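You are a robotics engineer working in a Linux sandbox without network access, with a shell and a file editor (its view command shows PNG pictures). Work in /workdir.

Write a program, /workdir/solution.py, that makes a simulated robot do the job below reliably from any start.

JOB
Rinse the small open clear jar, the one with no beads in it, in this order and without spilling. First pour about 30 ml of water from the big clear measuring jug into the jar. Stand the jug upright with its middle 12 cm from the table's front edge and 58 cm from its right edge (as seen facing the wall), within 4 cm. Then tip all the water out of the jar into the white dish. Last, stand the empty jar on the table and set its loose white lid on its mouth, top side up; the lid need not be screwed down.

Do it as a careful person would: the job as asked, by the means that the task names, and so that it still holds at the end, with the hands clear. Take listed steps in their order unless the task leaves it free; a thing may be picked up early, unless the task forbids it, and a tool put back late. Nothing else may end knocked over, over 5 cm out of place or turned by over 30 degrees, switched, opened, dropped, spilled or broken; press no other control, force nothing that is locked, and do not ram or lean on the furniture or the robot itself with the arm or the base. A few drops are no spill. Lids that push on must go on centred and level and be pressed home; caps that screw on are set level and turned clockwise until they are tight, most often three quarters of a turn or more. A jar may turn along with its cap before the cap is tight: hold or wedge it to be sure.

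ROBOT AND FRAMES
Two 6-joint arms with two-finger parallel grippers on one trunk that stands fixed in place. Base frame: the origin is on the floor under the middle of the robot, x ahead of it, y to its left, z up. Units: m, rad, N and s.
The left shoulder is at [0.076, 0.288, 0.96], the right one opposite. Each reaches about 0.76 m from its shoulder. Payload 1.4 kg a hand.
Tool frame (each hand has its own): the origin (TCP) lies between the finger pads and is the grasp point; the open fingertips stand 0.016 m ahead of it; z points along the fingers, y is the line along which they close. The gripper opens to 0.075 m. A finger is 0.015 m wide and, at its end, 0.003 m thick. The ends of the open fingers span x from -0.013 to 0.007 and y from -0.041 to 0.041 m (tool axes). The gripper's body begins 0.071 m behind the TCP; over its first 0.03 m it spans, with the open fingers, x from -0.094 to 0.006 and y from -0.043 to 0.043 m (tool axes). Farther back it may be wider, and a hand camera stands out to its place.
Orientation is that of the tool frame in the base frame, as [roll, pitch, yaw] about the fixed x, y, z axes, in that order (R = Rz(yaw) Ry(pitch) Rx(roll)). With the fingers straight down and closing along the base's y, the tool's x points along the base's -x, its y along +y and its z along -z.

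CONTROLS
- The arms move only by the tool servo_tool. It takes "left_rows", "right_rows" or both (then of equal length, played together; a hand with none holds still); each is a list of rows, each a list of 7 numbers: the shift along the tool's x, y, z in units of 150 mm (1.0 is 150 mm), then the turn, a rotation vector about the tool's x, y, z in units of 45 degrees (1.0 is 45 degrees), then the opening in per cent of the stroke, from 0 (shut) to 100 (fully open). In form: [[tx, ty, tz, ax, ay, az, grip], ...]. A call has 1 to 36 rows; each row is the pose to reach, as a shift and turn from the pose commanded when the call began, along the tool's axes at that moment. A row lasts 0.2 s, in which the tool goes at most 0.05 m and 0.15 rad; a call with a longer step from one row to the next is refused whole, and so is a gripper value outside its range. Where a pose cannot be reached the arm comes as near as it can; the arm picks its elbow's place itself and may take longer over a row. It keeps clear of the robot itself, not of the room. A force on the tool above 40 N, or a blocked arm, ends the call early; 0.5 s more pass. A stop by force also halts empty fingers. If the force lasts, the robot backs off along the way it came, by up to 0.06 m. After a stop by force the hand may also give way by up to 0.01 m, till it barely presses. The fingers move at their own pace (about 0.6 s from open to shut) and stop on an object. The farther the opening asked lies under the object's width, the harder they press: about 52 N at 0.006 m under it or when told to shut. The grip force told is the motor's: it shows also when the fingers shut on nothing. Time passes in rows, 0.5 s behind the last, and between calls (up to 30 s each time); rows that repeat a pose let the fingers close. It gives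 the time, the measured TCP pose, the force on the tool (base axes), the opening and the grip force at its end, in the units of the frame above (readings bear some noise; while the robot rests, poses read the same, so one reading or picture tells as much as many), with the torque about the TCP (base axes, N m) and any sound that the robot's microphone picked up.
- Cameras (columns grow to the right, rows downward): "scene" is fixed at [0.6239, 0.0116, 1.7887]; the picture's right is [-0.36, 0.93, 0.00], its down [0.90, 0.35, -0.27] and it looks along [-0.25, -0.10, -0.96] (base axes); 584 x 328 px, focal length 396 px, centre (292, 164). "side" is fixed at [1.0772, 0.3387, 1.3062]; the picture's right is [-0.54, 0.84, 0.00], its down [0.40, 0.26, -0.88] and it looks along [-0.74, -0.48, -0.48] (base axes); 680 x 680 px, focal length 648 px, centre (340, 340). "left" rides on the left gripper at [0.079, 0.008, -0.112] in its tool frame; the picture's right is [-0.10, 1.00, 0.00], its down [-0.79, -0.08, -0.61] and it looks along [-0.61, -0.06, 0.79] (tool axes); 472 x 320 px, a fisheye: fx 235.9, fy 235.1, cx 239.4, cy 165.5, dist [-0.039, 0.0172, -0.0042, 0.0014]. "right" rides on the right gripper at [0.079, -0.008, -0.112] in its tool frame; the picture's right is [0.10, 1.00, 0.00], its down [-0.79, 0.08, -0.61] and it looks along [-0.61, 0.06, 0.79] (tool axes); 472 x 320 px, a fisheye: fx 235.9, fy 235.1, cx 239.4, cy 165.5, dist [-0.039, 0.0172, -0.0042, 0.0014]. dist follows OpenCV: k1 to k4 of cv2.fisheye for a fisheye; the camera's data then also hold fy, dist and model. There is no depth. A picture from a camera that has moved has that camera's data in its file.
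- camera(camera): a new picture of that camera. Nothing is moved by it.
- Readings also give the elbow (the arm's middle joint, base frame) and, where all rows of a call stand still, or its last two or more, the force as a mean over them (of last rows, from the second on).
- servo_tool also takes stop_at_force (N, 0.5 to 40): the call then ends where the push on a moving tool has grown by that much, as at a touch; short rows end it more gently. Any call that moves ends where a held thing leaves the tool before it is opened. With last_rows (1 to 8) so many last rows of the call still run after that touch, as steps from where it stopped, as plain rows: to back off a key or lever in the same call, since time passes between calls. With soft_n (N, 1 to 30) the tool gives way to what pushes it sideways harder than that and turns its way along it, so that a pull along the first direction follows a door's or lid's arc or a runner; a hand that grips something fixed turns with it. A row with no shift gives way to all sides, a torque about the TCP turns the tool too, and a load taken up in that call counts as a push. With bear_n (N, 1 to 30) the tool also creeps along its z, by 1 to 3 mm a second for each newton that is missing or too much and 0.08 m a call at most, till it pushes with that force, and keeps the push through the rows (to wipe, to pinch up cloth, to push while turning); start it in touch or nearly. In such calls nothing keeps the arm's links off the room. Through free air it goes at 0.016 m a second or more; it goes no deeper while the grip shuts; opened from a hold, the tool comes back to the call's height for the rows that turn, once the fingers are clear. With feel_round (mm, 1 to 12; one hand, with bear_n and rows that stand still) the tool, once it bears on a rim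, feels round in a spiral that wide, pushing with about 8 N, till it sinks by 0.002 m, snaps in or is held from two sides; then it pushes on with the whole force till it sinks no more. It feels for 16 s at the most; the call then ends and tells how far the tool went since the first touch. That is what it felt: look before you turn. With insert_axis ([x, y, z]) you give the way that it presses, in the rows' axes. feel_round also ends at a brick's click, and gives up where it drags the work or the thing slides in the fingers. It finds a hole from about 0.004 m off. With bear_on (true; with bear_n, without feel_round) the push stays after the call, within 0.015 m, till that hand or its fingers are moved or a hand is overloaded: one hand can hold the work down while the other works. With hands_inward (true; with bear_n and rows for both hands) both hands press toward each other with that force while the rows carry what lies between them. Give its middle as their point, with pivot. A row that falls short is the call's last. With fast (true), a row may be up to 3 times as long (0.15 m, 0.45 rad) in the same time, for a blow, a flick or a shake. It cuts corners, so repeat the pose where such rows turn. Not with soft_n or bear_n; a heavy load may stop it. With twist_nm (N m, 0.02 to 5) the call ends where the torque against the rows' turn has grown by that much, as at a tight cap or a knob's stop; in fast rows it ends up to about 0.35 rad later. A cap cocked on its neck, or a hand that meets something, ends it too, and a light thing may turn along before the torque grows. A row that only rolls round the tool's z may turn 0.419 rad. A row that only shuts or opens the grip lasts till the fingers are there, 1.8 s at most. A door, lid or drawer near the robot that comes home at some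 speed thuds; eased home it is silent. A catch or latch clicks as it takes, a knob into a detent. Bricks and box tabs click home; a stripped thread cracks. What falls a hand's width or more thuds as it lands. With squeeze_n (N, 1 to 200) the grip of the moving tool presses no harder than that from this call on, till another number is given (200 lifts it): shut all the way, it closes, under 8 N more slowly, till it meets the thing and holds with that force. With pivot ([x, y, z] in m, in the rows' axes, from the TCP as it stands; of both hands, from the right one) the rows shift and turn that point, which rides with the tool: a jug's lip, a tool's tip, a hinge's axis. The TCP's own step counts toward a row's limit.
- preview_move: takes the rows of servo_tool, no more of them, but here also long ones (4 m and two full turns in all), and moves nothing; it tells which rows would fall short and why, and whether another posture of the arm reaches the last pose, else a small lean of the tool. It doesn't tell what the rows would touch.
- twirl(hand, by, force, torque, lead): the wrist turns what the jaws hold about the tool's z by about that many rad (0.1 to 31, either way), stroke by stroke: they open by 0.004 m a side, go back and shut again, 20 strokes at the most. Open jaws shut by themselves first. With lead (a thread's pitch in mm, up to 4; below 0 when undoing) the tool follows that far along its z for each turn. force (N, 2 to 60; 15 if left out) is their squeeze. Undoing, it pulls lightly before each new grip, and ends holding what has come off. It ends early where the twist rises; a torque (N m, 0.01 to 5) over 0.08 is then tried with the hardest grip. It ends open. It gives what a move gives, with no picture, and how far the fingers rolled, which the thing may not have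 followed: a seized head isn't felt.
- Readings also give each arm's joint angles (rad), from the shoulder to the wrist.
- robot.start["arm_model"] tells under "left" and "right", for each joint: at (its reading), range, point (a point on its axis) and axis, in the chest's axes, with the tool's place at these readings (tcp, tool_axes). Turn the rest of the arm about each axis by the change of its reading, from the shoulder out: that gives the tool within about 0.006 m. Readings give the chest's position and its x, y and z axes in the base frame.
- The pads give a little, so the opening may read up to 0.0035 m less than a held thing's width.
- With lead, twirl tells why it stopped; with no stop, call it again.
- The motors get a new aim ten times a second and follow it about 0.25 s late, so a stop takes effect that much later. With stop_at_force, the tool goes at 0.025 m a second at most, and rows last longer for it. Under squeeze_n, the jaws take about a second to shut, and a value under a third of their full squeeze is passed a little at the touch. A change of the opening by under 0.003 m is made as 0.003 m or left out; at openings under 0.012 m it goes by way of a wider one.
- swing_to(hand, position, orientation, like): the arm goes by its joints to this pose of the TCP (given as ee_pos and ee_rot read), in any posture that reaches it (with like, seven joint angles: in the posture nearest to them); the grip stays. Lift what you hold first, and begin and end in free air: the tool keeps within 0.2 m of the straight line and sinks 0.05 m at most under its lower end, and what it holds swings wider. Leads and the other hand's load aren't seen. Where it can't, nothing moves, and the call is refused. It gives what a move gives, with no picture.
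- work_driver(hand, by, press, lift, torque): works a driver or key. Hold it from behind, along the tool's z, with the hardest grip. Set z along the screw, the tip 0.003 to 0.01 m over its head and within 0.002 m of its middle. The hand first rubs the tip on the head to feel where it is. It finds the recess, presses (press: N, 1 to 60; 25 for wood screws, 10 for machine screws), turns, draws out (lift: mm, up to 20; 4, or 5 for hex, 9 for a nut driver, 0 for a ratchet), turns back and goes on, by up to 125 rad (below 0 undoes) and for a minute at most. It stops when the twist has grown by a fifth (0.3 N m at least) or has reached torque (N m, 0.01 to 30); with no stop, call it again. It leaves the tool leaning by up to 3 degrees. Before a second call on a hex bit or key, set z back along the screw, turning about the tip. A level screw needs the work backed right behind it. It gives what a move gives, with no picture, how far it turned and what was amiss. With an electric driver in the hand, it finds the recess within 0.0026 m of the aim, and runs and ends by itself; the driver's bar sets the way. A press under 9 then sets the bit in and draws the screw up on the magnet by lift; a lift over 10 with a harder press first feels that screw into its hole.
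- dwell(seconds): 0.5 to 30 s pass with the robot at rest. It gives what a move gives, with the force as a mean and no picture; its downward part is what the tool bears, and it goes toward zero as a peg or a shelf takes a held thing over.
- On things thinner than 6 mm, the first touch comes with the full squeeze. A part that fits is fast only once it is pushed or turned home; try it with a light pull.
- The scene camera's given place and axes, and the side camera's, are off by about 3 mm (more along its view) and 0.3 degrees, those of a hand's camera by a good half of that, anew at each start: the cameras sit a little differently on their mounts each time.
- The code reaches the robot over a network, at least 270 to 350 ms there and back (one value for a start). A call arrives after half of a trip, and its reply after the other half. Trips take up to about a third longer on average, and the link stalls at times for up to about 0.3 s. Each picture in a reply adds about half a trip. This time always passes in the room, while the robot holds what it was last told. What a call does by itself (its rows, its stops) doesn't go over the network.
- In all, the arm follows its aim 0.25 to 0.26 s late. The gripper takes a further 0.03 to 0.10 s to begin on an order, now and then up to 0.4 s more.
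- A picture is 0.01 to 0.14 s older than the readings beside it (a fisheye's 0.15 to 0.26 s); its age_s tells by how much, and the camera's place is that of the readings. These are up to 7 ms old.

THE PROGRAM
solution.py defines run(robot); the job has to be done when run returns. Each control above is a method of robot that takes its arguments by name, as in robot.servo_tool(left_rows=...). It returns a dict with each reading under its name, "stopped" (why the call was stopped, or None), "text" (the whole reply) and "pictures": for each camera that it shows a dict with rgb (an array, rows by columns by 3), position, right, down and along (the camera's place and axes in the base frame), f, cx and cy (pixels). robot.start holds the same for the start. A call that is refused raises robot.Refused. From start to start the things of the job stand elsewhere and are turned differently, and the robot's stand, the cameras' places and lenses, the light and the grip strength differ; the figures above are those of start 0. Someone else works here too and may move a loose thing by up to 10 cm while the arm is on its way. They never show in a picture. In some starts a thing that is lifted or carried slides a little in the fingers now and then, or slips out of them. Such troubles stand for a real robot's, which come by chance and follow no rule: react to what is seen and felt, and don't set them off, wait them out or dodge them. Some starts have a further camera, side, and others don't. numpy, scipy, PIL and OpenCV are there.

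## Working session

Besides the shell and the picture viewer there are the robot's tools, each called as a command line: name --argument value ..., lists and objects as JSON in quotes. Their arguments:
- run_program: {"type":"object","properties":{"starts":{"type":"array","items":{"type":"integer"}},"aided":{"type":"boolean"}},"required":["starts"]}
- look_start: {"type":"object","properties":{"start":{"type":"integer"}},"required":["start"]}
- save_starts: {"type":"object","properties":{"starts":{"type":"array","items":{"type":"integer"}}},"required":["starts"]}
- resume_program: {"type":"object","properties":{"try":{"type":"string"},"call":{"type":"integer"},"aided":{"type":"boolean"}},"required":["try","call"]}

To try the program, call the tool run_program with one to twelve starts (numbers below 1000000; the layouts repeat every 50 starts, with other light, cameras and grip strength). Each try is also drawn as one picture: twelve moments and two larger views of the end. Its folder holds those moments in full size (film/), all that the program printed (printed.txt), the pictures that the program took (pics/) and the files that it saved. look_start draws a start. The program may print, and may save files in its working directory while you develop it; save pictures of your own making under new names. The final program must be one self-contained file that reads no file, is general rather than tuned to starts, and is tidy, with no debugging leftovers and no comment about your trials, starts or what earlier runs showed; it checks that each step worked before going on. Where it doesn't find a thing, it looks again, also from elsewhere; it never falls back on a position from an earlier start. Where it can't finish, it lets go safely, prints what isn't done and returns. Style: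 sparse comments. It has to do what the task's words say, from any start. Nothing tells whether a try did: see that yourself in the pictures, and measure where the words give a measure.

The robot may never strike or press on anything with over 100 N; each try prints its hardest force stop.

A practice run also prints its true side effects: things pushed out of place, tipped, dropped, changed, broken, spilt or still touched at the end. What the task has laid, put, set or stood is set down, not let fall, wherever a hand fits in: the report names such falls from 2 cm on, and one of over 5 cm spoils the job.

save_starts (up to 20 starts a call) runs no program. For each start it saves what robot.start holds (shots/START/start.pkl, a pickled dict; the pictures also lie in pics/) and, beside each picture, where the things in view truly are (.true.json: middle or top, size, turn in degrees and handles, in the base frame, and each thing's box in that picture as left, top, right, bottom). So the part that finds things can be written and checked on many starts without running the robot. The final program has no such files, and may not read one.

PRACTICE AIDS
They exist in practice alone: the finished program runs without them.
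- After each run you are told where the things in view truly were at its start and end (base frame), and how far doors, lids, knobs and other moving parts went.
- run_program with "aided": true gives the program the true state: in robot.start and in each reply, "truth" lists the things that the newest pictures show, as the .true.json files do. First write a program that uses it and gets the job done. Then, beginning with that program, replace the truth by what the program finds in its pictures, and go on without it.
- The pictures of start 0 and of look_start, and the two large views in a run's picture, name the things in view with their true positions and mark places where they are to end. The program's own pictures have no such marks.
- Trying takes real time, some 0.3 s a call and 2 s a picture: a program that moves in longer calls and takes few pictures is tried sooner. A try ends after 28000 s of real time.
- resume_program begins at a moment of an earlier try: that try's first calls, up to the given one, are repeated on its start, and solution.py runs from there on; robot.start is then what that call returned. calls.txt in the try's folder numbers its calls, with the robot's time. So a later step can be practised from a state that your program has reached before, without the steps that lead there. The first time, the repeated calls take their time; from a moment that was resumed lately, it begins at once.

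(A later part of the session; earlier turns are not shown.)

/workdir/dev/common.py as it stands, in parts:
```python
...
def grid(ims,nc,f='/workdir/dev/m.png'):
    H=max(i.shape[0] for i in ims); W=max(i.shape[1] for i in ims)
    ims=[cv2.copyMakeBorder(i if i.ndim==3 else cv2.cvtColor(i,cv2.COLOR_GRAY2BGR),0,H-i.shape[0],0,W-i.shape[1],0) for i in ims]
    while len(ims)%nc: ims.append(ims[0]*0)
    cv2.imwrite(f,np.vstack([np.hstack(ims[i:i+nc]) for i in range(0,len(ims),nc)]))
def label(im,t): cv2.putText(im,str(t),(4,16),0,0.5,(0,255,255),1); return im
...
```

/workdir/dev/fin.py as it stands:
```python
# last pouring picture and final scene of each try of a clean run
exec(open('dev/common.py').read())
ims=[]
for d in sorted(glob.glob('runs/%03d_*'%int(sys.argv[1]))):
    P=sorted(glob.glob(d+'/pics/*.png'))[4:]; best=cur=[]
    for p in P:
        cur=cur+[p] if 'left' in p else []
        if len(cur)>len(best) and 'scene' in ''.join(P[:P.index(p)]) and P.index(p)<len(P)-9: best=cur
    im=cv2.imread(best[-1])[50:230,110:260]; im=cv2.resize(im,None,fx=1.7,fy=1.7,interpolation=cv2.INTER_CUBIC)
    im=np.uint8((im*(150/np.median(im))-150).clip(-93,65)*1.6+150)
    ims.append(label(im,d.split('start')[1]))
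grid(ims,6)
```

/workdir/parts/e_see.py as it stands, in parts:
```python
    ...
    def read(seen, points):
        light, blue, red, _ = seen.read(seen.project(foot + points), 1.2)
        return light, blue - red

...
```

run_program --starts '[450,501,553,604,656,707,758,810,861,912,964,1016]'

```text
start 450: the program ran to its end; ended at 453 s after 194 calls; force stops 0; side effects: none; picture: runs/061_start450/film.png
truly, at the start (base frame, m): water jug middle [0.561, -0.297, 0.832], turned -95.0 degrees; spare bead jar middle [0.619, 0.098, 0.789], turned -128.0 degrees; work table top [0.8, 0.0, 0.76], turned -90.0 degrees; sorting dish middle [0.476, 0.191, 0.772], turned -60.0 degrees; jar lid middle [0.5, 0.1, 0.766], turned -90.0 degrees; sponge middle [0.73, -0.53, 0.776]
truly, at the end (base frame, m): water jug middle [0.521, -0.167, 0.832], turned -150.0 degrees; spare bead jar middle [0.485, 0.025, 0.789], turned -63.0 degrees; work table top [0.8, 0.0, 0.76], turned -90.0 degrees; sorting dish middle [0.476, 0.191, 0.772], turned -60.0 degrees; jar lid middle [0.485, 0.025, 0.818], turned -80.0 degrees
truly, parts that move: round-nose pliers handle turns from 0 (shut) to 15 (open) degrees: -0 at the start, -0 to -0 on the way, -0 at the end; bead drop turns from -125 (shut) to 125 (open) degrees: -101.1 at the start, -101.1 to -101.1 on the way, -101.1 at the end; bead drop turns from -125 (shut) to 125 (open) degrees: -67.2 at the start, -67.2 to -67.2 on the way, -67.2 at the end; bead drop turns from -125 (shut) to 125 (open) degrees: 101 at the start, 101 to 101 on the way, 101 at the end; bead drop turns from -136 (shut) to 125 (open) degrees: -128.7 at the start, -128.7 to -128.7 on the way, -128.7 at the end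; bead drop turns from -125 (shut) to 144 (open) degrees: 135.7 at the start, 135.7 to 135.7 on the way, 135.7 at the end; bead drop turns from -125 (shut) to 133 (open) degrees: 125.6 at the start, 125.6 to 125.6 on the way, 125.6 at the end; bead drop turns from -125 (shut) to 125 (open) degrees: -114.6 at the start, -114.6 to -114.6 on the way, -114.6 at the end
While pouring 30 ml into the jar: the jug has slid too far in the fingers.
About 30 ml are in the jar.
Done.

start 501: the program ran to its end; ended at 295 s after 140 calls; force stops 0; side effects: none; picture: runs/061_start501/film.png
truly, at the start (base frame, m): water jug middle [0.547, -0.219, 0.832], turned 180.0 degrees; spare bead jar middle [0.439, 0.116, 0.789], turned 56.0 degrees; work table top [0.7, 0.1, 0.76], turned -90.0 degrees; sorting dish middle [0.484, 0.358, 0.772], turned -95.0 degrees; jar lid middle [0.4, 0.2, 0.766], turned -90.0 degrees; sponge middle [0.63, -0.43, 0.776]; brass bangle middle [0.67, -0.32, 0.762], turned -90.0 degrees; steel bangle middle [0.7, -0.235, 0.762], turned -90.0 degrees; round-nose pliers handle middle [0.582, -0.005, 0.766], turned to -0.0 degrees (shut 0.0, open 15.0); round-nose pliers middle [0.607, -0.001, 0.766], turned -90.0 degrees
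truly, at the end (base frame, m): water jug middle [0.415, -0.07, 0.832], turned -121.0 degrees; spare bead jar middle [0.439, 0.126, 0.789], turned -2.0 degrees; work table top [0.7, 0.1, 0.76], turned -90.0 degrees; sorting dish middle [0.484, 0.358, 0.772], turned -95.0 degrees; jar lid middle [0.439, 0.126, 0.818], turned -90.0 degrees
truly, parts that move: round-nose pliers handle turns from 0 (shut) to 15 (open) degrees: -0 at the start, -0 to -0 on the way, -0 at the end; cleaner lid turns from 0 (shut) to 100 (open) degrees: -0 at the start, -0 to -0 on the way, -0 at the end; cleaner start key slides from 0 (shut) to 2 (open) mm: -0 at the start, -0 to -0 on the way, -0 at the end; flat-nose pliers handle turns from 0 (shut) to 24 (open) degrees: -0 at the start, -0 to -0 on the way, -0 at the end; kitchen scale tare button slides from 0 (shut) to 2 (open) mm: -0 at the start, -0 to -0 on the way, -0 at the end
About 30 ml are in the jar.
Done.

start 553: the program ran to its end; ended at 398 s after 175 calls; force stops 0; side effects: none; picture: runs/061_start553/film.png
truly, at the start (base frame, m): water jug middle [0.489, -0.247, 0.832], turned 69.0 degrees; spare bead jar middle [0.396, 0.013, 0.789], turned 83.0 degrees; work table top [0.75, 0.0, 0.76], turned -90.0 degrees; sorting dish middle [0.491, 0.235, 0.772], turned -151.0 degrees; jar lid middle [0.45, 0.1, 0.766], turned -90.0 degrees; round-nose pliers handle middle [0.632, -0.105, 0.766], turned to -0.0 degrees (shut 0.0, open 15.0); round-nose pliers middle [0.657, -0.101, 0.766], turned -90.0 degrees; brass bangle middle [0.72, -0.42, 0.762], turned -90.0 degrees
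truly, at the end (base frame, m): water jug middle [0.478, -0.169, 0.832], turned -119.0 degrees; spare bead jar middle [0.453, 0.0, 0.789], turned 14.0 degrees; work table top [0.75, 0.0, 0.76], turned -90.0 degrees; sorting dish middle [0.491, 0.235, 0.772], turned -151.0 degrees; jar lid middle [0.453, 0.0, 0.818], turned -89.0 degrees
truly, parts that move: round-nose pliers handle turns from 0 (shut) to 15 (open) degrees: -0 at the start, -0 to -0 on the way, -0 at the end; kitchen scale tare button slides from 0 (shut) to 2 (open) mm: -0 at the start, -0 to -0 on the way, -0 at the end; bead drop turns from -125 (shut) to 125 (open) degrees: -101.1 at the start, -101.1 to -101.1 on the way, -101.1 at the end; flat-nose pliers handle turns from 0 (shut) to 24 (open) degrees: -0 at the start, -0 to -0 on the way, -0 at the end
About 29 ml are in the jar.
Done.

start 604: the program ran to its end; ended at 426 s after 186 calls; force stops 0; side effects: none; picture: runs/061_start604/film.png
truly, at the start (base frame, m): water jug middle [0.374, -0.233, 0.832], turned 109.0 degrees; spare bead jar middle [0.528, 0.059, 0.789], turned 50.0 degrees; work table top [0.7, 0.05, 0.76], turned -90.0 degrees; sorting dish middle [0.507, 0.331, 0.772], turned 164.0 degrees; jar lid middle [0.4, 0.15, 0.766], turned -90.0 degrees; brass bangle middle [0.67, -0.37, 0.762], turned -90.0 degrees; steel bangle middle [0.7, -0.285, 0.762], turned -90.0 degrees; sponge middle [0.63, -0.48, 0.776]; round-nose pliers handle middle [0.582, -0.055, 0.766], turned to -0.0 degrees (shut 0.0, open 15.0); round-nose pliers middle [0.607, -0.051, 0.766], turned -90.0 degrees; gift box lid middle [0.82, -0.31, 0.781], turned -90.0 degrees; gift box middle [0.82, -0.31, 0.773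], turned -90.0 degrees; heart charm middle [0.8, -0.122, 0.77], turned 20.0 degrees; heart charm middle [0.834, -0.145, 0.77], turned -65.0 degrees; phone middle [0.822, -0.104, 0.764], turned -105.0 degrees; heart charm middle [0.803, -0.072, 0.77], turned 25.0 degrees
truly, at the end (base frame, m): water jug middle [0.418, -0.106, 0.832], turned -120.0 degrees; spare bead jar middle [0.421, 0.229, 0.789], turned 16.0 degrees; work table top [0.7, 0.05, 0.76], turned -90.0 degrees; sorting dish middle [0.507, 0.331, 0.772], turned 164.0 degrees; jar lid middle [0.421, 0.229, 0.818], turned -83.0 degrees
truly, parts that move: round-nose pliers handle turns from 0 (shut) to 15 (open) degrees: -0 at the start, -0 to -0 on the way, -0 at the end; bead drop turns from -125 (shut) to 125 (open) degrees: -101.1 at the start, -101.1 to -101.1 on the way, -101.1 at the end; bead drop turns from -125 (shut) to 125 (open) degrees: 101 at the start, 101 to 101 on the way, 101 at the end; bead drop turns from -136 (shut) to 125 (open) degrees: -128.7 at the start, -128.7 to -128.7 on the way, -128.7 at the end; bead drop turns from -125 (shut) to 144 (open) degrees: 135.7 at the start, 135.7 to 135.7 on the way, 135.7 at the end; bead drop turns from -125 (shut) to 125 (open) degrees: -101.1 at the start, -101.1 to -101.1 on the way, -101.1 at the end; flat-nose pliers handle turns from 0 (shut) to 24 (open) degrees: -0 at the start, -0 to -0 on the way, -0 at the end; bead drop turns from -125 (shut) to 125 (open) degrees: -114.6 at the start, -114.6 to -114.6 on the way, -114.6 at the end
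About 31 ml are in the jar.
Done.

start 656: the program ran to its end; ended at 401 s after 170 calls; force stops 0; side effects: none; picture: runs/061_start656/film.png
truly, at the start (base frame, m): water jug middle [0.549, -0.159, 0.832], turned -83.0 degrees; spare bead jar middle [0.523, 0.066, 0.789], turned 48.0 degrees; work table top [0.75, 0.1, 0.76], turned -90.0 degrees; sorting dish middle [0.539, 0.314, 0.772], turned 61.0 degrees; jar lid middle [0.45, 0.2, 0.766], turned -90.0 degrees; sponge middle [0.68, -0.43, 0.776]; brass bangle middle [0.72, -0.32, 0.762], turned -90.0 degrees; steel bangle middle [0.75, -0.235, 0.762], turned -90.0 degrees; round-nose pliers handle middle [0.632, -0.005, 0.766], turned to -0.0 degrees (shut 0.0, open 15.0); round-nose pliers middle [0.657, -0.001, 0.766], turned -90.0 degrees
truly, at the end (base frame, m): water jug middle [0.468, -0.065, 0.832], turned -121.0 degrees; spare bead jar middle [0.491, 0.125, 0.789], turned 49.0 degrees; work table top [0.75, 0.1, 0.76], turned -90.0 degrees; sorting dish middle [0.539, 0.314, 0.772], turned 61.0 degrees; jar lid middle [0.491, 0.125, 0.818], turned -90.0 degrees
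truly, parts that move: round-nose pliers handle turns from 0 (shut) to 15 (open) degrees: -0 at the start, -0 to -0 on the way, -0 at the end; cleaner time key slides from 0 (shut) to 2 (open) mm: -0 at the start, -0 to -0 on the way, -0 at the end; cleaner start key slides from 0 (shut) to 2 (open) mm: -0 at the start, -0 to -0 on the way, -0 at the end; bead drop turns from -125 (shut) to 125 (open) degrees: -101.1 at the start, -101.1 to -101.1 on the way, -101.1 at the end; bead drop turns from -125 (shut) to 125 (open) degrees: -67.2 at the start, -67.2 to -67.2 on the way, -67.2 at the end; bead drop turns from -125 (shut) to 125 (open) degrees: 101 at the start, 101 to 101 on the way, 101 at the end; bead drop turns from -125 (shut) to 125 (open) degrees: -24.5 at the start, -24.5 to -24.5 on the way, -24.5 at the end; bead drop turns from -125 (shut) to 125 (open) degrees: -101.1 at the start, -101.1 to -101.1 on the way, -101.1 at the end
About 29 ml are in the jar.
Done.

start 707: the program ran to its end; ended at 381 s after 170 calls; force stops 0; side effects: none; picture: runs/061_start707/film.png
truly, at the start (base frame, m): water jug middle [0.533, -0.205, 0.832], turned -48.0 degrees; spare bead jar middle [0.548, 0.087, 0.789], turned -175.0 degrees; work table top [0.7, 0.1, 0.76], turned -90.0 degrees; sorting dish middle [0.532, 0.225, 0.772], turned -100.0 degrees; jar lid middle [0.4, 0.2, 0.766], turned -90.0 degrees; sponge middle [0.63, -0.43, 0.776]; brass bangle middle [0.67, -0.32, 0.762], turned -90.0 degrees; steel bangle middle [0.7, -0.235, 0.762], turned -90.0 degrees; round-nose pliers handle middle [0.582, -0.005, 0.766], turned to -0.0 degrees (shut 0.0, open 15.0); round-nose pliers middle [0.607, -0.001, 0.766], turned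 -90.0 degrees; gift box lid middle [0.82, -0.26, 0.781], turned -90.0 degrees
truly, at the end (base frame, m): water jug middle [0.424, -0.078, 0.832], turned -112.0 degrees; spare bead jar middle [0.433, 0.121, 0.789], turned 176.0 degrees; work table top [0.7, 0.1, 0.76], turned -90.0 degrees; sorting dish middle [0.532, 0.225, 0.772], turned -100.0 degrees; jar lid middle [0.433, 0.121, 0.818], turned -90.0 degrees
truly, parts that move: round-nose pliers handle turns from 0 (shut) to 15 (open) degrees: -0 at the start, -0 to -0 on the way, -0 at the end; cleaner lid turns from 0 (shut) to 100 (open) degrees: -0 at the start, -0 to -0 on the way, -0 at the end; bead drop turns from -125 (shut) to 125 (open) degrees: -101.1 at the start, -101.1 to -101.1 on the way, -101.1 at the end; cleaner start key slides from 0 (shut) to 2 (open) mm: -0 at the start, -0 to -0 on the way, -0 at the end
About 32 ml are in the jar.
Done.

start 758: the program ran to its end; ended at 390 s after 167 calls; force stops 0; side effects: none; picture: runs/061_start758/film.png
truly, at the start (base frame, m): water jug middle [0.518, -0.148, 0.832], turned 3.0 degrees; spare bead jar middle [0.422, 0.116, 0.789], turned 17.0 degrees; work table top [0.7, 0.1, 0.76], turned -90.0 degrees; sorting dish middle [0.524, 0.293, 0.772], turned 7.0 degrees; jar lid middle [0.4, 0.2, 0.766], turned -90.0 degrees; sponge middle [0.63, -0.43, 0.776]; brass bangle middle [0.67, -0.32, 0.762], turned -90.0 degrees; steel bangle middle [0.7, -0.235, 0.762], turned -90.0 degrees; round-nose pliers handle middle [0.582, -0.005, 0.766], turned to -0.0 degrees (shut 0.0, open 15.0); round-nose pliers middle [0.607, -0.001, 0.766], turned -90.0 degrees; gift box lid middle [0.82, -0.26, 0.781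], turned -90.0 degrees; gift box middle [0.82, -0.26, 0.773], turned -90.0 degrees
truly, at the end (base frame, m): water jug middle [0.419, -0.071, 0.832], turned -121.0 degrees; spare bead jar middle [0.445, 0.117, 0.789], turned -52.0 degrees; work table top [0.7, 0.1, 0.76], turned -90.0 degrees; sorting dish middle [0.524, 0.293, 0.772], turned 7.0 degrees; jar lid middle [0.445, 0.117, 0.818], turned -90.0 degrees
truly, parts that move: round-nose pliers handle turns from 0 (shut) to 15 (open) degrees: -0 at the start, -0 to -0 on the way, -0 at the end; cleaner time key slides from 0 (shut) to 2 (open) mm: -0 at the start, -0 to -0 on the way, -0 at the end; cleaner start key slides from 0 (shut) to 2 (open) mm: -0 at the start, -0 to -0 on the way, -0 at the end; bead drop turns from -125 (shut) to 125 (open) degrees: -101.1 at the start, -101.1 to -101.1 on the way, -101.1 at the end; bead drop turns from -125 (shut) to 125 (open) degrees: -67.2 at the start, -67.2 to -67.2 on the way, -67.2 at the end; bead drop turns from -125 (shut) to 125 (open) degrees: 101 at the start, 101 to 101 on the way, 101 at the end; bead drop turns from -125 (shut) to 125 (open) degrees: -101.1 at the start, -101.1 to -101.1 on the way, -101.1 at the end; bead drop turns from -136 (shut) to 125 (open) degrees: -128.7 at the start, -128.7 to -128.7 on the way, -128.7 at the end
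About 31 ml are in the jar.
Done.

start 810: the program ran to its end; ended at 427 s after 189 calls; force stops 0; side effects: none; picture: runs/061_start810/film.png
truly, at the start (base frame, m): water jug middle [0.547, -0.223, 0.832], turned -49.0 degrees; spare bead jar middle [0.591, 0.091, 0.789], turned -119.0 degrees; work table top [0.75, 0.1, 0.76], turned -90.0 degrees; sorting dish middle [0.503, 0.348, 0.772], turned 33.0 degrees; jar lid middle [0.45, 0.2, 0.766], turned -90.0 degrees; sponge middle [0.68, -0.43, 0.776]; brass bangle middle [0.72, -0.32, 0.762], turned -90.0 degrees; steel bangle middle [0.75, -0.235, 0.762], turned -90.0 degrees; round-nose pliers handle middle [0.632, -0.005, 0.766], turned to -0.0 degrees (shut 0.0, open 15.0); round-nose pliers middle [0.657, -0.001, 0.766], turned -90.0 degrees
truly, at the end (base frame, m): water jug middle [0.463, -0.073, 0.832], turned -130.0 degrees; spare bead jar middle [0.516, 0.114, 0.789], turned -132.0 degrees; work table top [0.75, 0.1, 0.76], turned -90.0 degrees; sorting dish middle [0.503, 0.348, 0.772], turned 33.0 degrees; jar lid middle [0.516, 0.114, 0.818], turned -95.0 degrees
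truly, parts that move: round-nose pliers handle turns from 0 (shut) to 15 (open) degrees: -0 at the start, -0 to -0 on the way, -0 at the end; flat-nose pliers handle turns from 0 (shut) to 24 (open) degrees: -0 at the start, -0 to -0 on the way, -0 at the end
About 28 ml are in the jar.
Done.

start 861: the program ran to its end; ended at 376 s after 167 calls; force stops 0; side effects: none; picture: runs/061_start861/film.png
truly, at the start (base frame, m): water jug middle [0.473, -0.204, 0.832], turned -157.0 degrees; spare bead jar middle [0.608, 0.119, 0.789], turned 113.0 degrees; work table top [0.8, 0.1, 0.76], turned -90.0 degrees; sorting dish middle [0.623, 0.212, 0.772], turned -71.0 degrees; jar lid middle [0.5, 0.2, 0.766], turned -90.0 degrees; sponge middle [0.73, -0.43, 0.776]; brass bangle middle [0.77, -0.32, 0.762], turned -90.0 degrees; steel bangle middle [0.8, -0.235, 0.762], turned -90.0 degrees; round-nose pliers handle middle [0.682, -0.005, 0.766], turned to -0.0 degrees (shut 0.0, open 15.0); round-nose pliers middle [0.707, -0.001, 0.766], turned -90.0 degrees
truly, at the end (base frame, m): water jug middle [0.513, -0.068, 0.832], turned -112.0 degrees; spare bead jar middle [0.535, 0.277, 0.789], turned 94.0 degrees; work table top [0.8, 0.1, 0.76], turned -90.0 degrees; sorting dish middle [0.623, 0.212, 0.772], turned -71.0 degrees; jar lid middle [0.535, 0.277, 0.818], turned -90.0 degrees
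truly, parts that move: round-nose pliers handle turns from 0 (shut) to 15 (open) degrees: -0 at the start, -0 to -0 on the way, -0 at the end; bead drop turns from -125 (shut) to 125 (open) degrees: -101.1 at the start, -101.1 to -101.1 on the way, -101.1 at the end; cleaner time key slides from 0 (shut) to 2 (open) mm: -0 at the start, -0 to -0 on the way, -0 at the end; cleaner start key slides from 0 (shut) to 2 (open) mm: -0 at the start, -0 to -0 on the way, -0 at the end
About 30 ml are in the jar.
Done.

start 912: the program ran to its end; ended at 369 s after 168 calls; force stops 0; side effects: none; picture: runs/061_start912/film.png
truly, at the start (base frame, m): water jug middle [0.49, -0.288, 0.832], turned 82.0 degrees; spare bead jar middle [0.445, -0.008, 0.789], turned 129.0 degrees; work table top [0.75, 0.0, 0.76], turned -90.0 degrees; sorting dish middle [0.547, 0.191, 0.772], turned -22.0 degrees; jar lid middle [0.45, 0.1, 0.766], turned -90.0 degrees
truly, at the end (base frame, m): water jug middle [0.477, -0.17, 0.832], turned -108.0 degrees; spare bead jar middle [0.429, 0.179, 0.789], turned -132.0 degrees; work table top [0.75, 0.0, 0.76], turned -90.0 degrees; sorting dish middle [0.547, 0.191, 0.772], turned -22.0 degrees; jar lid middle [0.429, 0.179, 0.818], turned -89.0 degrees
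truly, parts that move: kitchen scale tare button slides from 0 (shut) to 2 (open) mm: -0 at the start, -0 to -0 on the way, -0 at the end; round-nose pliers handle turns from 0 (shut) to 15 (open) degrees: -0 at the start, -0 to -0 on the way, -0 at the end; flat-nose pliers handle turns from 0 (shut) to 24 (open) degrees: -0 at the start, -0 to -0 on the way, -0 at the end; bead drop turns from -125 (shut) to 125 (open) degrees: -101.1 at the start, -101.1 to -101.1 on the way, -101.1 at the end; bead drop turns from -125 (shut) to 125 (open) degrees: -67.2 at the start, -67.2 to -67.2 on the way, -67.2 at the end; bead drop turns from -125 (shut) to 144 (open) degrees: 135.7 at the start, 135.7 to 135.7 on the way, 135.7 at the end
About 30 ml are in the jar.
Done.

start 964: the program ran to its end; ended at 339 s after 153 calls; force stops 0; side effects: none; picture: runs/061_start964/film.png
truly, at the start (base frame, m): water jug middle [0.565, -0.204, 0.832], turned 172.0 degrees; spare bead jar middle [0.347, 0.074, 0.789], turned 65.0 degrees; work table top [0.7, 0.05, 0.76], turned -90.0 degrees; sorting dish middle [0.48, 0.241, 0.772], turned -104.0 degrees; jar lid middle [0.4, 0.15, 0.766], turned -90.0 degrees; brass bangle middle [0.67, -0.37, 0.762], turned -90.0 degrees; sponge middle [0.63, -0.48, 0.776]; steel bangle middle [0.7, -0.285, 0.762], turned -90.0 degrees; round-nose pliers handle middle [0.582, -0.055, 0.766], turned to -0.0 degrees (shut 0.0, open 15.0); round-nose pliers middle [0.607, -0.051, 0.766], turned -90.0 degrees; gift box lid middle [0.82, -0.31, 0.781], turned -90.0 degrees
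truly, at the end (base frame, m): water jug middle [0.417, -0.114, 0.832], turned -101.0 degrees; spare bead jar middle [0.379, 0.236, 0.789], turned 166.0 degrees; work table top [0.7, 0.05, 0.76], turned -90.0 degrees; sorting dish middle [0.48, 0.241, 0.772], turned -104.0 degrees; jar lid middle [0.379, 0.236, 0.818], turned -89.0 degrees; kitchen scale tare button middle [0.574, 0.615, 0.779], slid to -0.0 (shut 0.0, open 0.002)
truly, parts that move: round-nose pliers handle turns from 0 (shut) to 15 (open) degrees: -0 at the start, -0 to -0 on the way, -0 at the end; bead drop turns from -125 (shut) to 125 (open) degrees: -101.1 at the start, -101.1 to -101.1 on the way, -101.1 at the end; kitchen scale tare button slides from 0 (shut) to 2 (open) mm: -0 at the start, -0 to -0 on the way, -0 at the end; cleaner start key slides from 0 (shut) to 2 (open) mm: -0 at the start, -0 to -0 on the way, -0 at the end; cleaner lid turns from 0 (shut) to 100 (open) degrees: -0 at the start, -0 to -0 on the way, -0 at the end; bead drop turns from -125 (shut) to 125 (open) degrees: -101.1 at the start, -101.1 to -101.1 on the way, -101.1 at the end; bead drop turns from -125 (shut) to 125 (open) degrees: -67.2 at the start, -67.2 to -67.2 on the way, -67.2 at the end; bead drop turns from -125 (shut) to 125 (open) degrees: 101 at the start, 101 to 101 on the way, 101 at the end
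About 29 ml are in the jar.
Done.

start 1016: the program ran to its end; ended at 366 s after 156 calls; force stops 0; side effects: none; picture: runs/061_start1016/film.png
truly, at the start (base frame, m): water jug middle [0.551, -0.129, 0.832], turned 89.0 degrees; spare bead jar middle [0.479, 0.055, 0.789], turned -169.0 degrees; work table top [0.8, 0.1, 0.76], turned -90.0 degrees; sorting dish middle [0.61, 0.218, 0.772], turned 40.0 degrees; jar lid middle [0.5, 0.2, 0.766], turned -90.0 degrees; sponge middle [0.73, -0.43, 0.776]; brass bangle middle [0.77, -0.32, 0.762], turned -90.0 degrees; steel bangle middle [0.8, -0.235, 0.762], turned -90.0 degrees; round-nose pliers handle middle [0.682, -0.005, 0.766], turned to -0.0 degrees (shut 0.0, open 15.0); round-nose pliers middle [0.707, -0.001, 0.766], turned -90.0 degrees
truly, at the end (base frame, m): water jug middle [0.517, -0.073, 0.832], turned -110.0 degrees; spare bead jar middle [0.532, 0.119, 0.789], turned 152.0 degrees; work table top [0.8, 0.1, 0.76], turned -90.0 degrees; sorting dish middle [0.61, 0.218, 0.772], turned 40.0 degrees; jar lid middle [0.532, 0.119, 0.818], turned -90.0 degrees
truly, parts that move: round-nose pliers handle turns from 0 (shut) to 15 (open) degrees: -0 at the start, -0 to -0 on the way, -0 at the end; cleaner time key slides from 0 (shut) to 2 (open) mm: -0 at the start, -0 to -0 on the way, -0 at the end; bead drop turns from -125 (shut) to 125 (open) degrees: -101.1 at the start, -101.1 to -101.1 on the way, -101.1 at the end; bead drop turns from -125 (shut) to 125 (open) degrees: -67.2 at the start, -67.2 to -67.2 on the way, -67.2 at the end; bead drop turns from -125 (shut) to 125 (open) degrees: 101 at the start, 101 to 101 on the way, 101 at the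 end; bead drop turns from -125 (shut) to 125 (open) degrees: -101.1 at the start, -101.1 to -101.1 on the way, -101.1 at the end; cleaner start key slides from 0 (shut) to 2 (open) mm: -0 at the start, -0 to -0 on the way, -0 at the end; bead drop turns from -136 (shut) to 125 (open) degrees: -128.7 at the start, -128.7 to -128.7 on the way, -128.7 at the end
About 30 ml are in the jar.
Done.
```

```bash
cd /workdir && python3 dev/fin.py 061 && cp dev/m.png dev/m_pour.png && ls runs/061_start450 runs/061_start450/film | head -40; sed -n 1,40p dev/common.py
```

```text
runs/061_start450:
calls.txt
film
film.png
pics
printed.txt
solution.py

runs/061_start450/film:
00_0s.png
01_27s.png
02_63s.png
03_89s.png
04_123s.png
05_150s.png
06_197s.png
07_234s.png
08_292s.png
09_344s.png
10_453s.png
11_453s.png
import pickle,json,glob,os,sys
for f in sorted(glob.glob('/workdir/parts/*.py')): exec(compile(open(f).read(),f,'exec'))
np.set_printoptions(legacy='1.25')
np.set_printoptions(precision=4,suppress=True,linewidth=180)
STARTS=sorted(int(x) for x in os.listdir('/workdir/shots') if os.path.exists(f'/workdir/shots/{x}/start.pkl'))
def standing(x,y,yaw=0.0): return pose(vec(x,y,TABLE_Z),about(UP,yaw))
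def load(s):
    d=pickle.load(open(f'/workdir/shots/{s}/start.pkl','rb')); T={}
    for f in glob.glob(f'/workdir/shots/{s}/pics/*.true.json'):
        for t in json.load(open(f))['things']:
            if t['name']=='sorting dish': T.setdefault('dishes',[]).append(t)
            else: T[t['name']]=t
    tb=np.array(T['work table']['top'][:2])
    T['sorting dish']=[t for t in T['dishes'] if min(np.linalg.norm(np.array(t['centre'][:2])-tb-o) for o in ([-.07,.33],[.01,.42]))>0.01][0]
    return d,T
def big(rgb,k): return cv2.resize(np.ascontiguousarray(rgb[:,:,::-1]),None,fx=k,fy=k,interpolation=cv2.INTER_CUBIC)
def dots(im,uv,k,col=(0,0,255),r=1,off=(0,0)):
    for u,v in np.asarray(uv).reshape(-1,2):
        if abs(u)<5000 and abs(v)<5000: cv2.circle(im,(int(round(((u-off[0]+0.5)*k-0.5)*8)),int(round(((v-off[1]+0.5)*k-0.5)*8))),int(r*8),col,-1,cv2.LINE_AA,3)
def grid(ims,nc,f='/workdir/dev/m.png'):
    H=max(i.shape[0] for i in ims); W=max(i.shape[1] for i in ims)
    ims=[cv2.copyMakeBorder(i if i.ndim==3 else cv2.cvtColor(i,cv2.COLOR_GRAY2BGR),0,H-i.shape[0],0,W-i.shape[1],0) for i in ims]
    while len(ims)%nc: ims.append(ims[0]*0)
    cv2.imwrite(f,np.vstack([np.hstack(ims[i:i+nc]) for i in range(0,len(ims),nc)]))
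def label(im,t): cv2.putText(im,str(t),(4,16),0,0.5,(0,255,255),1); return im
def runlog(n): return pickle.load(open(glob.glob(f'/workdir/runs/{int(n):03d}_*')[0]+'/log.pkl','rb'))
def runlog(n,s='*'): return pickle.load(open(glob.glob(f'/workdir/runs/{int(n):03d}_start{s}')[0]+'/log.pkl','rb'))
def tool_of(r,side): return pose(r[side+'_ee_pos'],Rotation.from_euler('xyz',r[side+'_ee_rot']).as_matrix())
def tr(r,name,L=None):
    c=[t for t in r.get('truth',[]) if t['name']==name]
    if name=='sorting dish':
        tb=[t for t in (L[0][2] if L else r)['truth'] if t['name']=='work table'][0]['top'][:2]
        c=[t for t in c if min(np.linalg.norm(np.array(t['centre'][:2])-tb-o) for o in ([-.07,.33],[.01,.42]))>0.01]
    return c[0] if c else None
def moves(L,side):
    C=tool_of(L[0][2],side); q=joints(side,C); out=[]
    for i,(n,kw,r,nt) in enumerate(L):
        if n!='servo_tool': continue
        rows=kw.get(side+'_rows'); qn=joints(side,tool_of(r,side))
        if rows:
```

View /workdir/dev/m_pour.png

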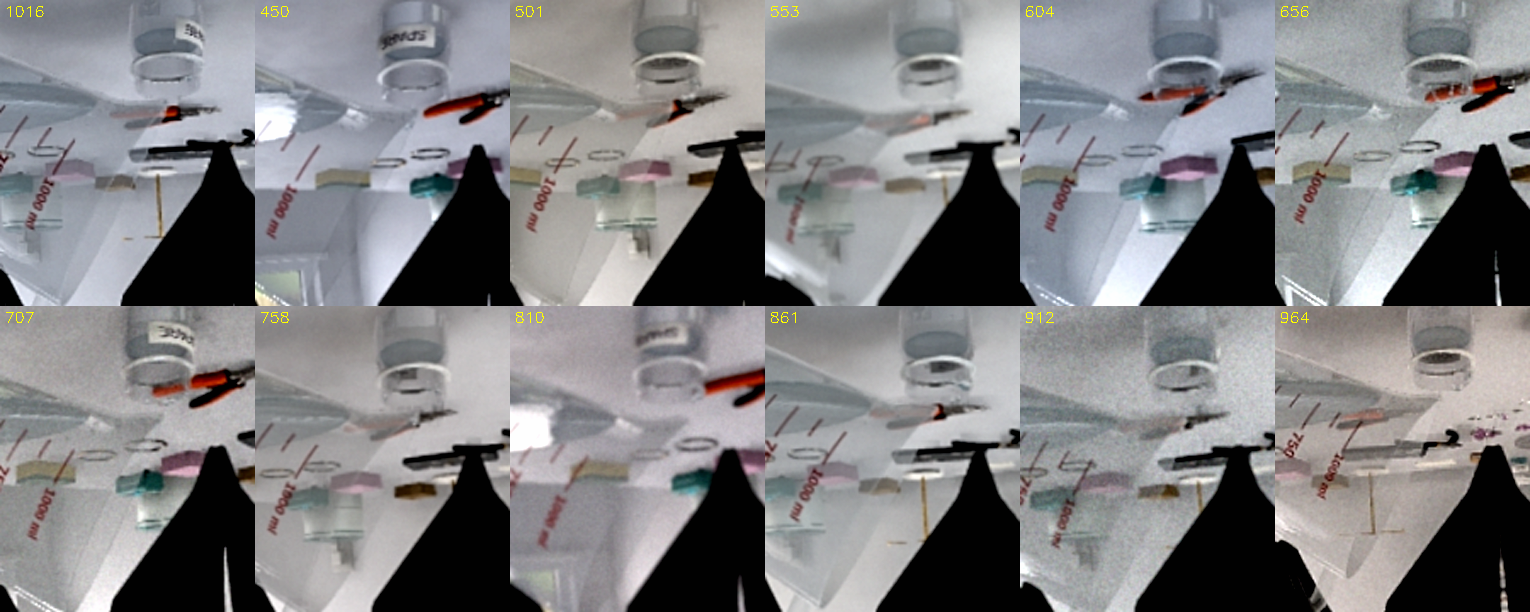

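```bash
cd /workdir && cat > dev/end.py <<'E'
exec(open('dev/common.py').read())
ims=[];jars=[]
for d in sorted(sum((glob.glob('runs/%03d_*'%int(a)) for a in sys.argv[1:]),[])):
    P=sorted(glob.glob(d+'/pics/*.png'))
    sc=[p for p in P if 'scene' in p]
    im=cv2.imread(sc[-1])[110:328,90:340]
    im=np.uint8((im*(150/np.median(im))-150).clip(-93,65)*1.6+150)
    ims.append(label(im,d.split('start')[1]))
    i=P.index(sc[-2]); p=P[i+1]
    im=cv2.imread(p)[40:260,115:365]
    im=np.uint8((im*(150/np.percentile(im,70))-150).clip(-93,65)*1.6+150)
    jars.append(label(im,d.split('start')[1]))
grid(ims,6); grid(jars,6,'/workdir/dev/m2.png')
E
python3 dev/end.py 60 61
```

```text
(no output)
```

View /workdir/dev/m.png

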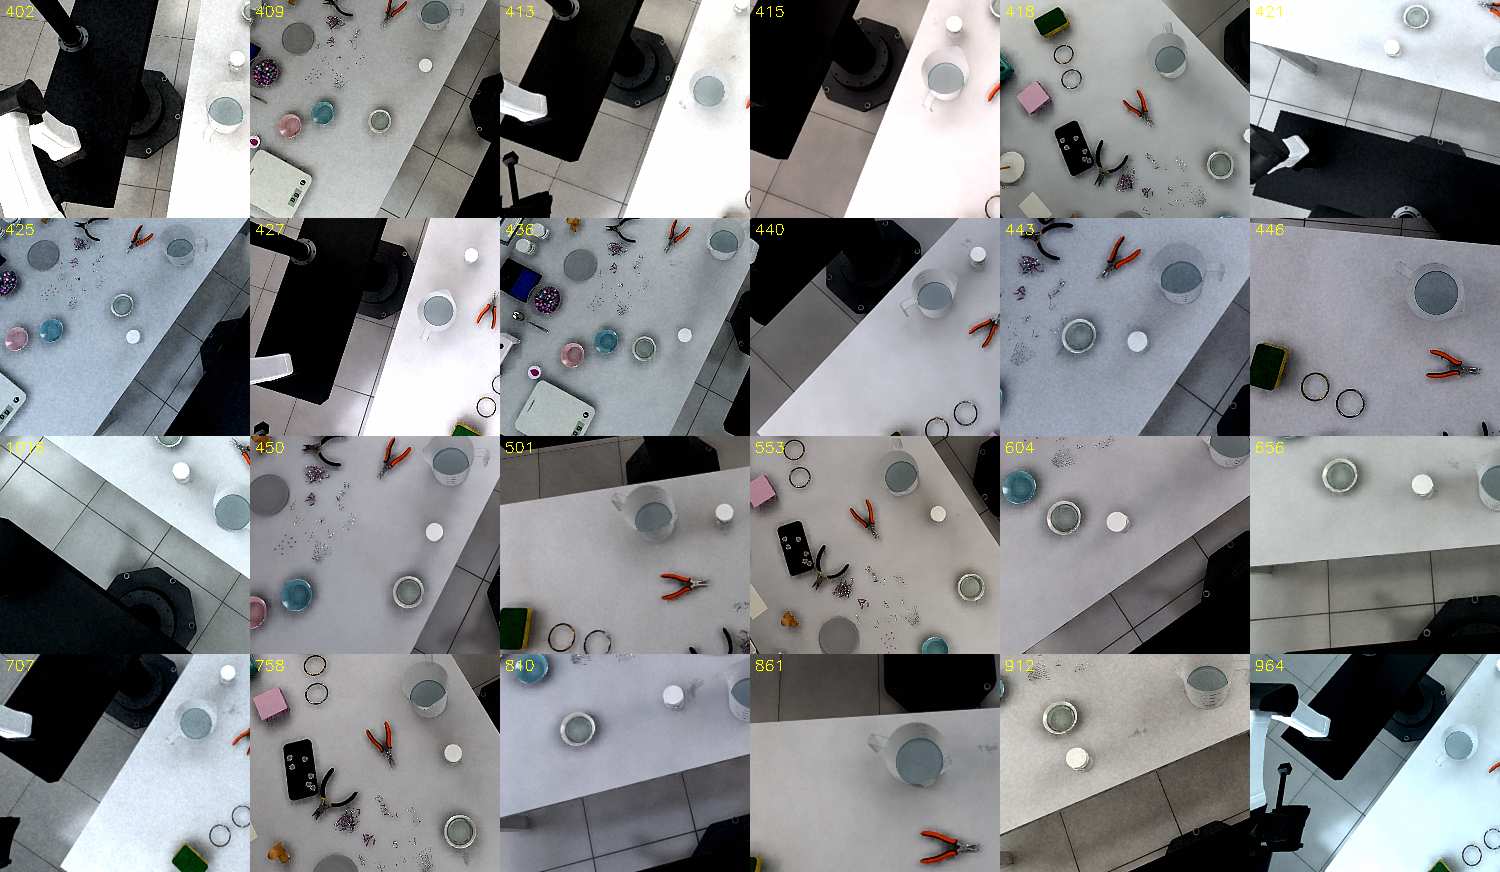

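View /workdir/dev/m2.png

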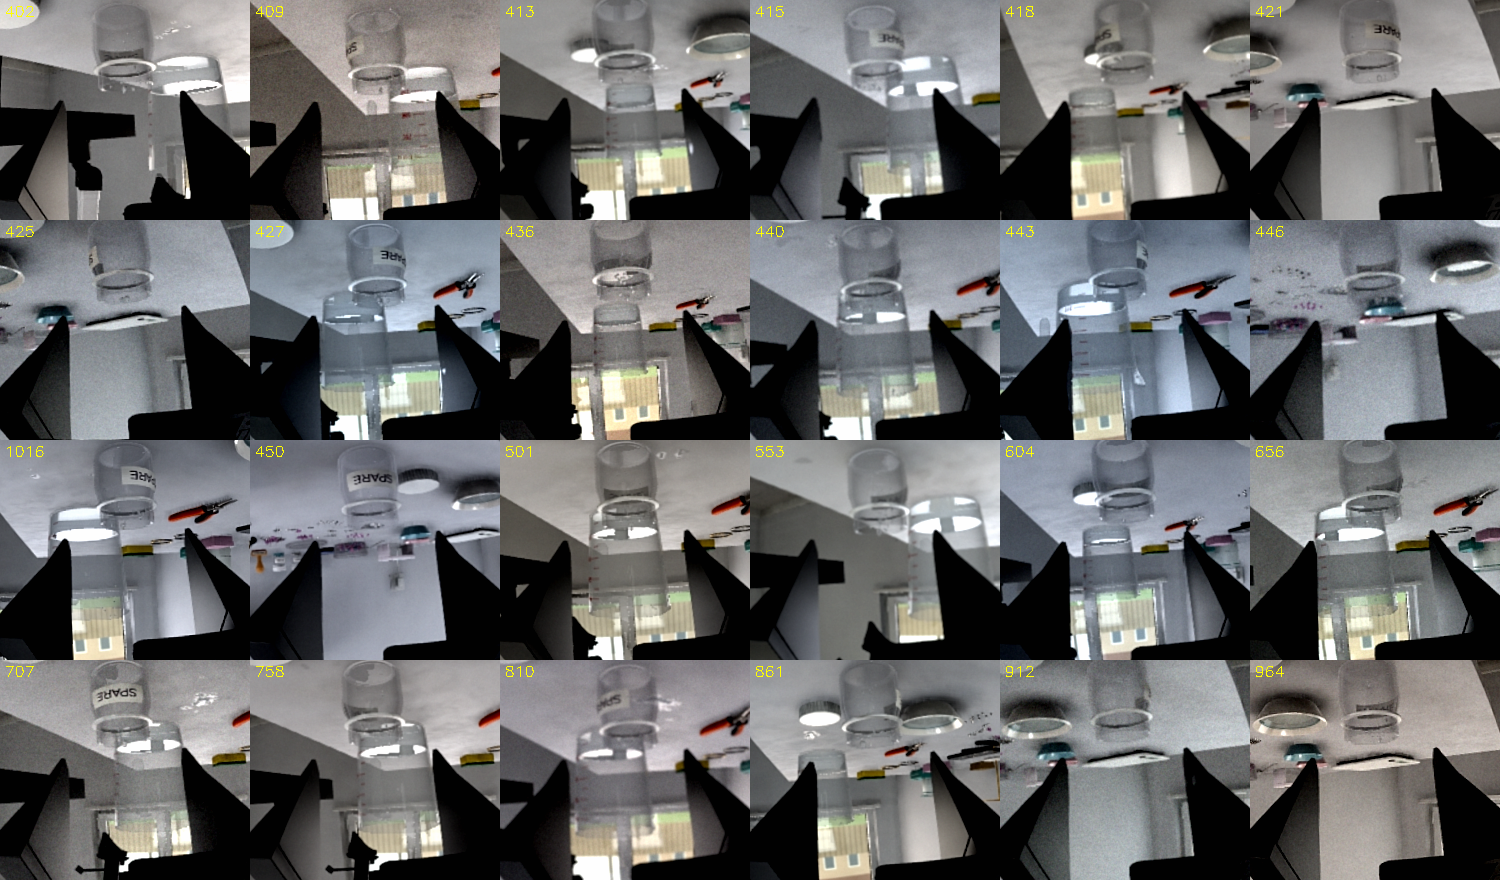

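```bash
cd /workdir && cat > dev/drops.py <<'E'
exec(open('dev/common.py').read())
ims=[]
for s in sys.argv[1:]:
    d=sorted(glob.glob('runs/*_start'+s))[-1]
    P=sorted(glob.glob(d+'/pics/*.png'))
    sc=[p for p in P if 'scene' in p]
    i=P.index(sc[-2]); 
    # first left picture after the jug has been stood
    j=P.index(sc[-3])
    for p in [P[j+2],P[j+3],P[i+1]]:
        im=cv2.imread(p)
        im=np.uint8((im*(150/np.percentile(im,70))-150).clip(-93,65)*1.6+150)
        ims.append(label(im,s+' '+os.path.basename(p)))
grid(ims,3)
E
python3 dev/drops.py 707 402 861; ls runs/061_start707/pics | grep png | tr '\n' ' '
```

```text
000_left.png 000_right.png 000_scene.png 000_side.png 002_left.png 005_left.png 008_left.png 012_right.png 015_right.png 018_right.png 019_scene.png 022_right.png 024_right.png 029_left.png 043_scene.png 060_right.png 062_right.png 063_scene.png 065_scene.png 067_left.png 070_left.png 073_scene.png 081_left.png 082_scene.png 084_left.png 085_scene.png 087_left.png 088_scene.png 090_left.png 091_scene.png 093_left.png 095_left.png 097_left.png 099_left.png 101_left.png 103_left.png 106_left.png 108_left.png 110_left.png 112_left.png 114_left.png 116_left.png 118_left.png 121_left.png 123_left.png 125_left.png 127_left.png 129_left.png 131_left.png 133_left.png 135_left.png 138_left.png 141_left.png 156_scene.png 158_left.png 160_left.png 163_left.png 169_scene.png 179_left.png 182_left.png 184_left.png 188_left.png 200_left.png 202_scene.png 
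```

View /workdir/dev/m.png

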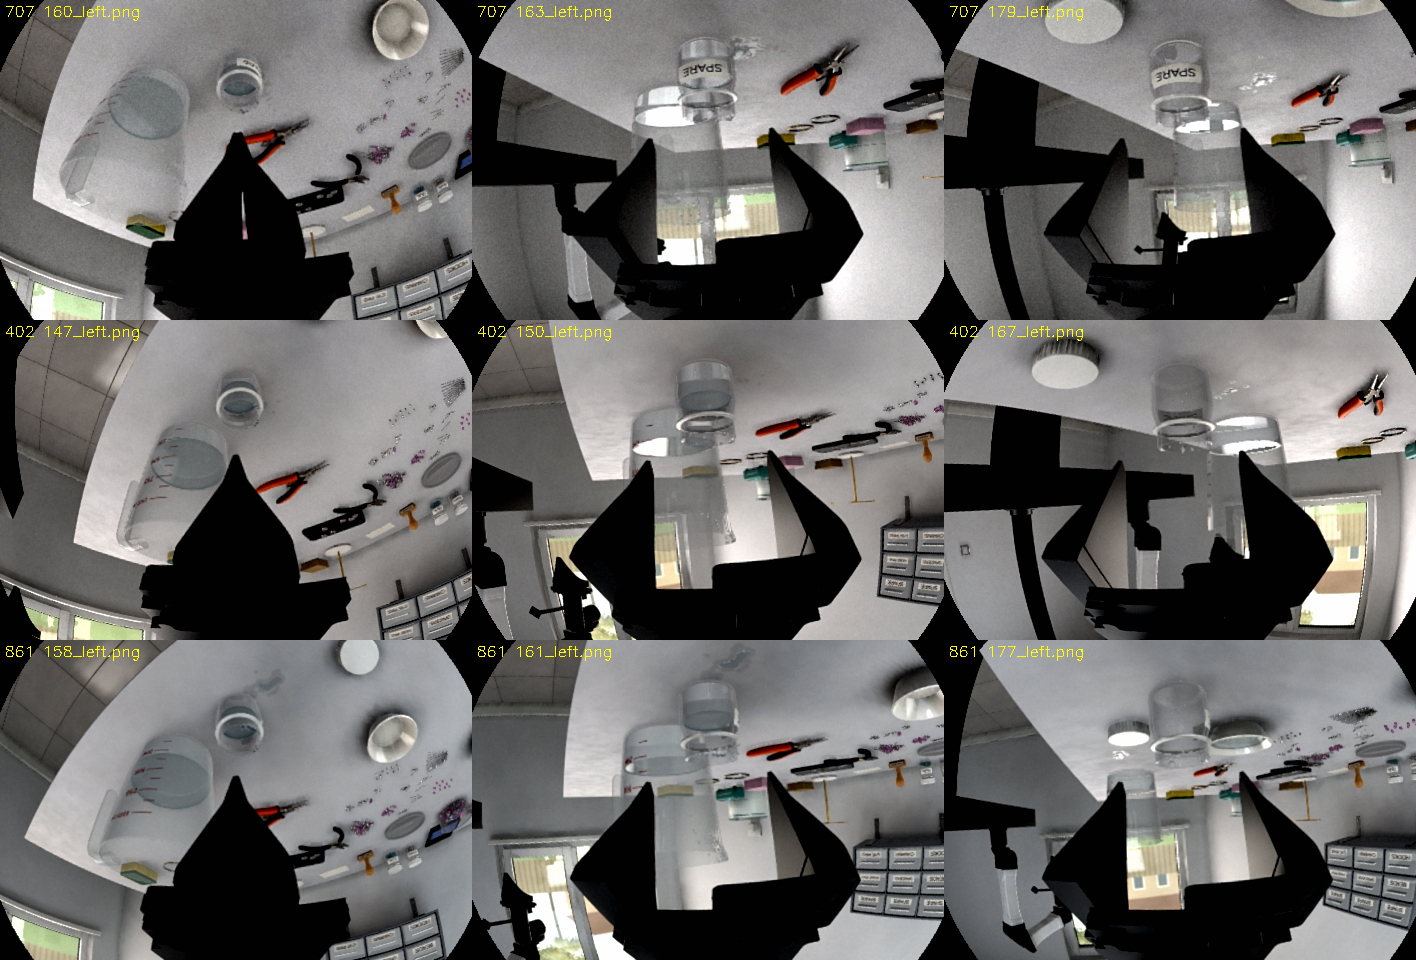

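```bash
cd /workdir && cat > dev/seq.py <<'E'
exec(open('dev/common.py').read())
ims=[]
for s in sys.argv[1:]:
    d=sorted(glob.glob('runs/*_start'+s))[-1]
    P=sorted(glob.glob(d+'/pics/*.png'))[4:]; best=cur=[]
    for p in P:
        cur=cur+[p] if 'left' in p else []
        if len(cur)>len(best): best=cur
    for p in best[-11:-1:2]+best[-1:]:
        im=cv2.imread(p)[10:150,160:260]; im=cv2.resize(im,None,fx=2.5,fy=2.5,interpolation=cv2.INTER_CUBIC)[::-1,::-1]
        im=np.uint8((im*(150/np.median(im))-150).clip(-60,42)*2.4+150)
        ims.append(label(im.copy(),s+' '+os.path.basename(p)[:3]))
grid(ims,6)
E
python3 dev/seq.py 707 861 402; sed -n '/^def pouring/,/^def tipping/p' parts/g_grip.py; grep -n "JUG_LIP\|FIRST_TILT =" parts/[a-g]*.py
```

```text
def pouring(jar, way, tilt, onset):
    """Poses of the jug: its toe stays low over the table, and from the onset on it tilts about its lip."""
    def rise(angle):
        return (about(Y, angle) @ (JUG_LIP - JUG_TOE))[..., 2]

    share = np.minimum(np.asarray(tilt) / onset, 1)
    toe = CARRY_HEIGHT + (0.069 - rise(onset) - CARRY_HEIGHT) * eased(share)
    lip = jar + heading(way) * (0.001 - 0.036 * (1 - share))[..., None] + UP * (toe + rise(share * onset))[..., None]
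    rot = about(UP, way) @ about(Y, tilt)
    return pose(lip - rot @ JUG_LIP, rot)


def tipping(dish, azimuth, spin, drift, rise, tilt):
parts/e_see.py:11:JUG_LIP = np.array([0.0715, 0.0, JUG_HEIGHT])
parts/e_see.py:233:    to_brim = JUG_LIP - 0.006 * X - cells
parts/g_grip.py:46:JUG_TOE, FIRST_TILT = np.array([0.0505, 0.0, 0.0]), 15 * RAD
parts/g_grip.py:52:        return (about(Y, angle) @ (JUG_LIP - JUG_TOE))[..., 2]
parts/g_grip.py:58:    return pose(lip - rot @ JUG_LIP, rot)
```

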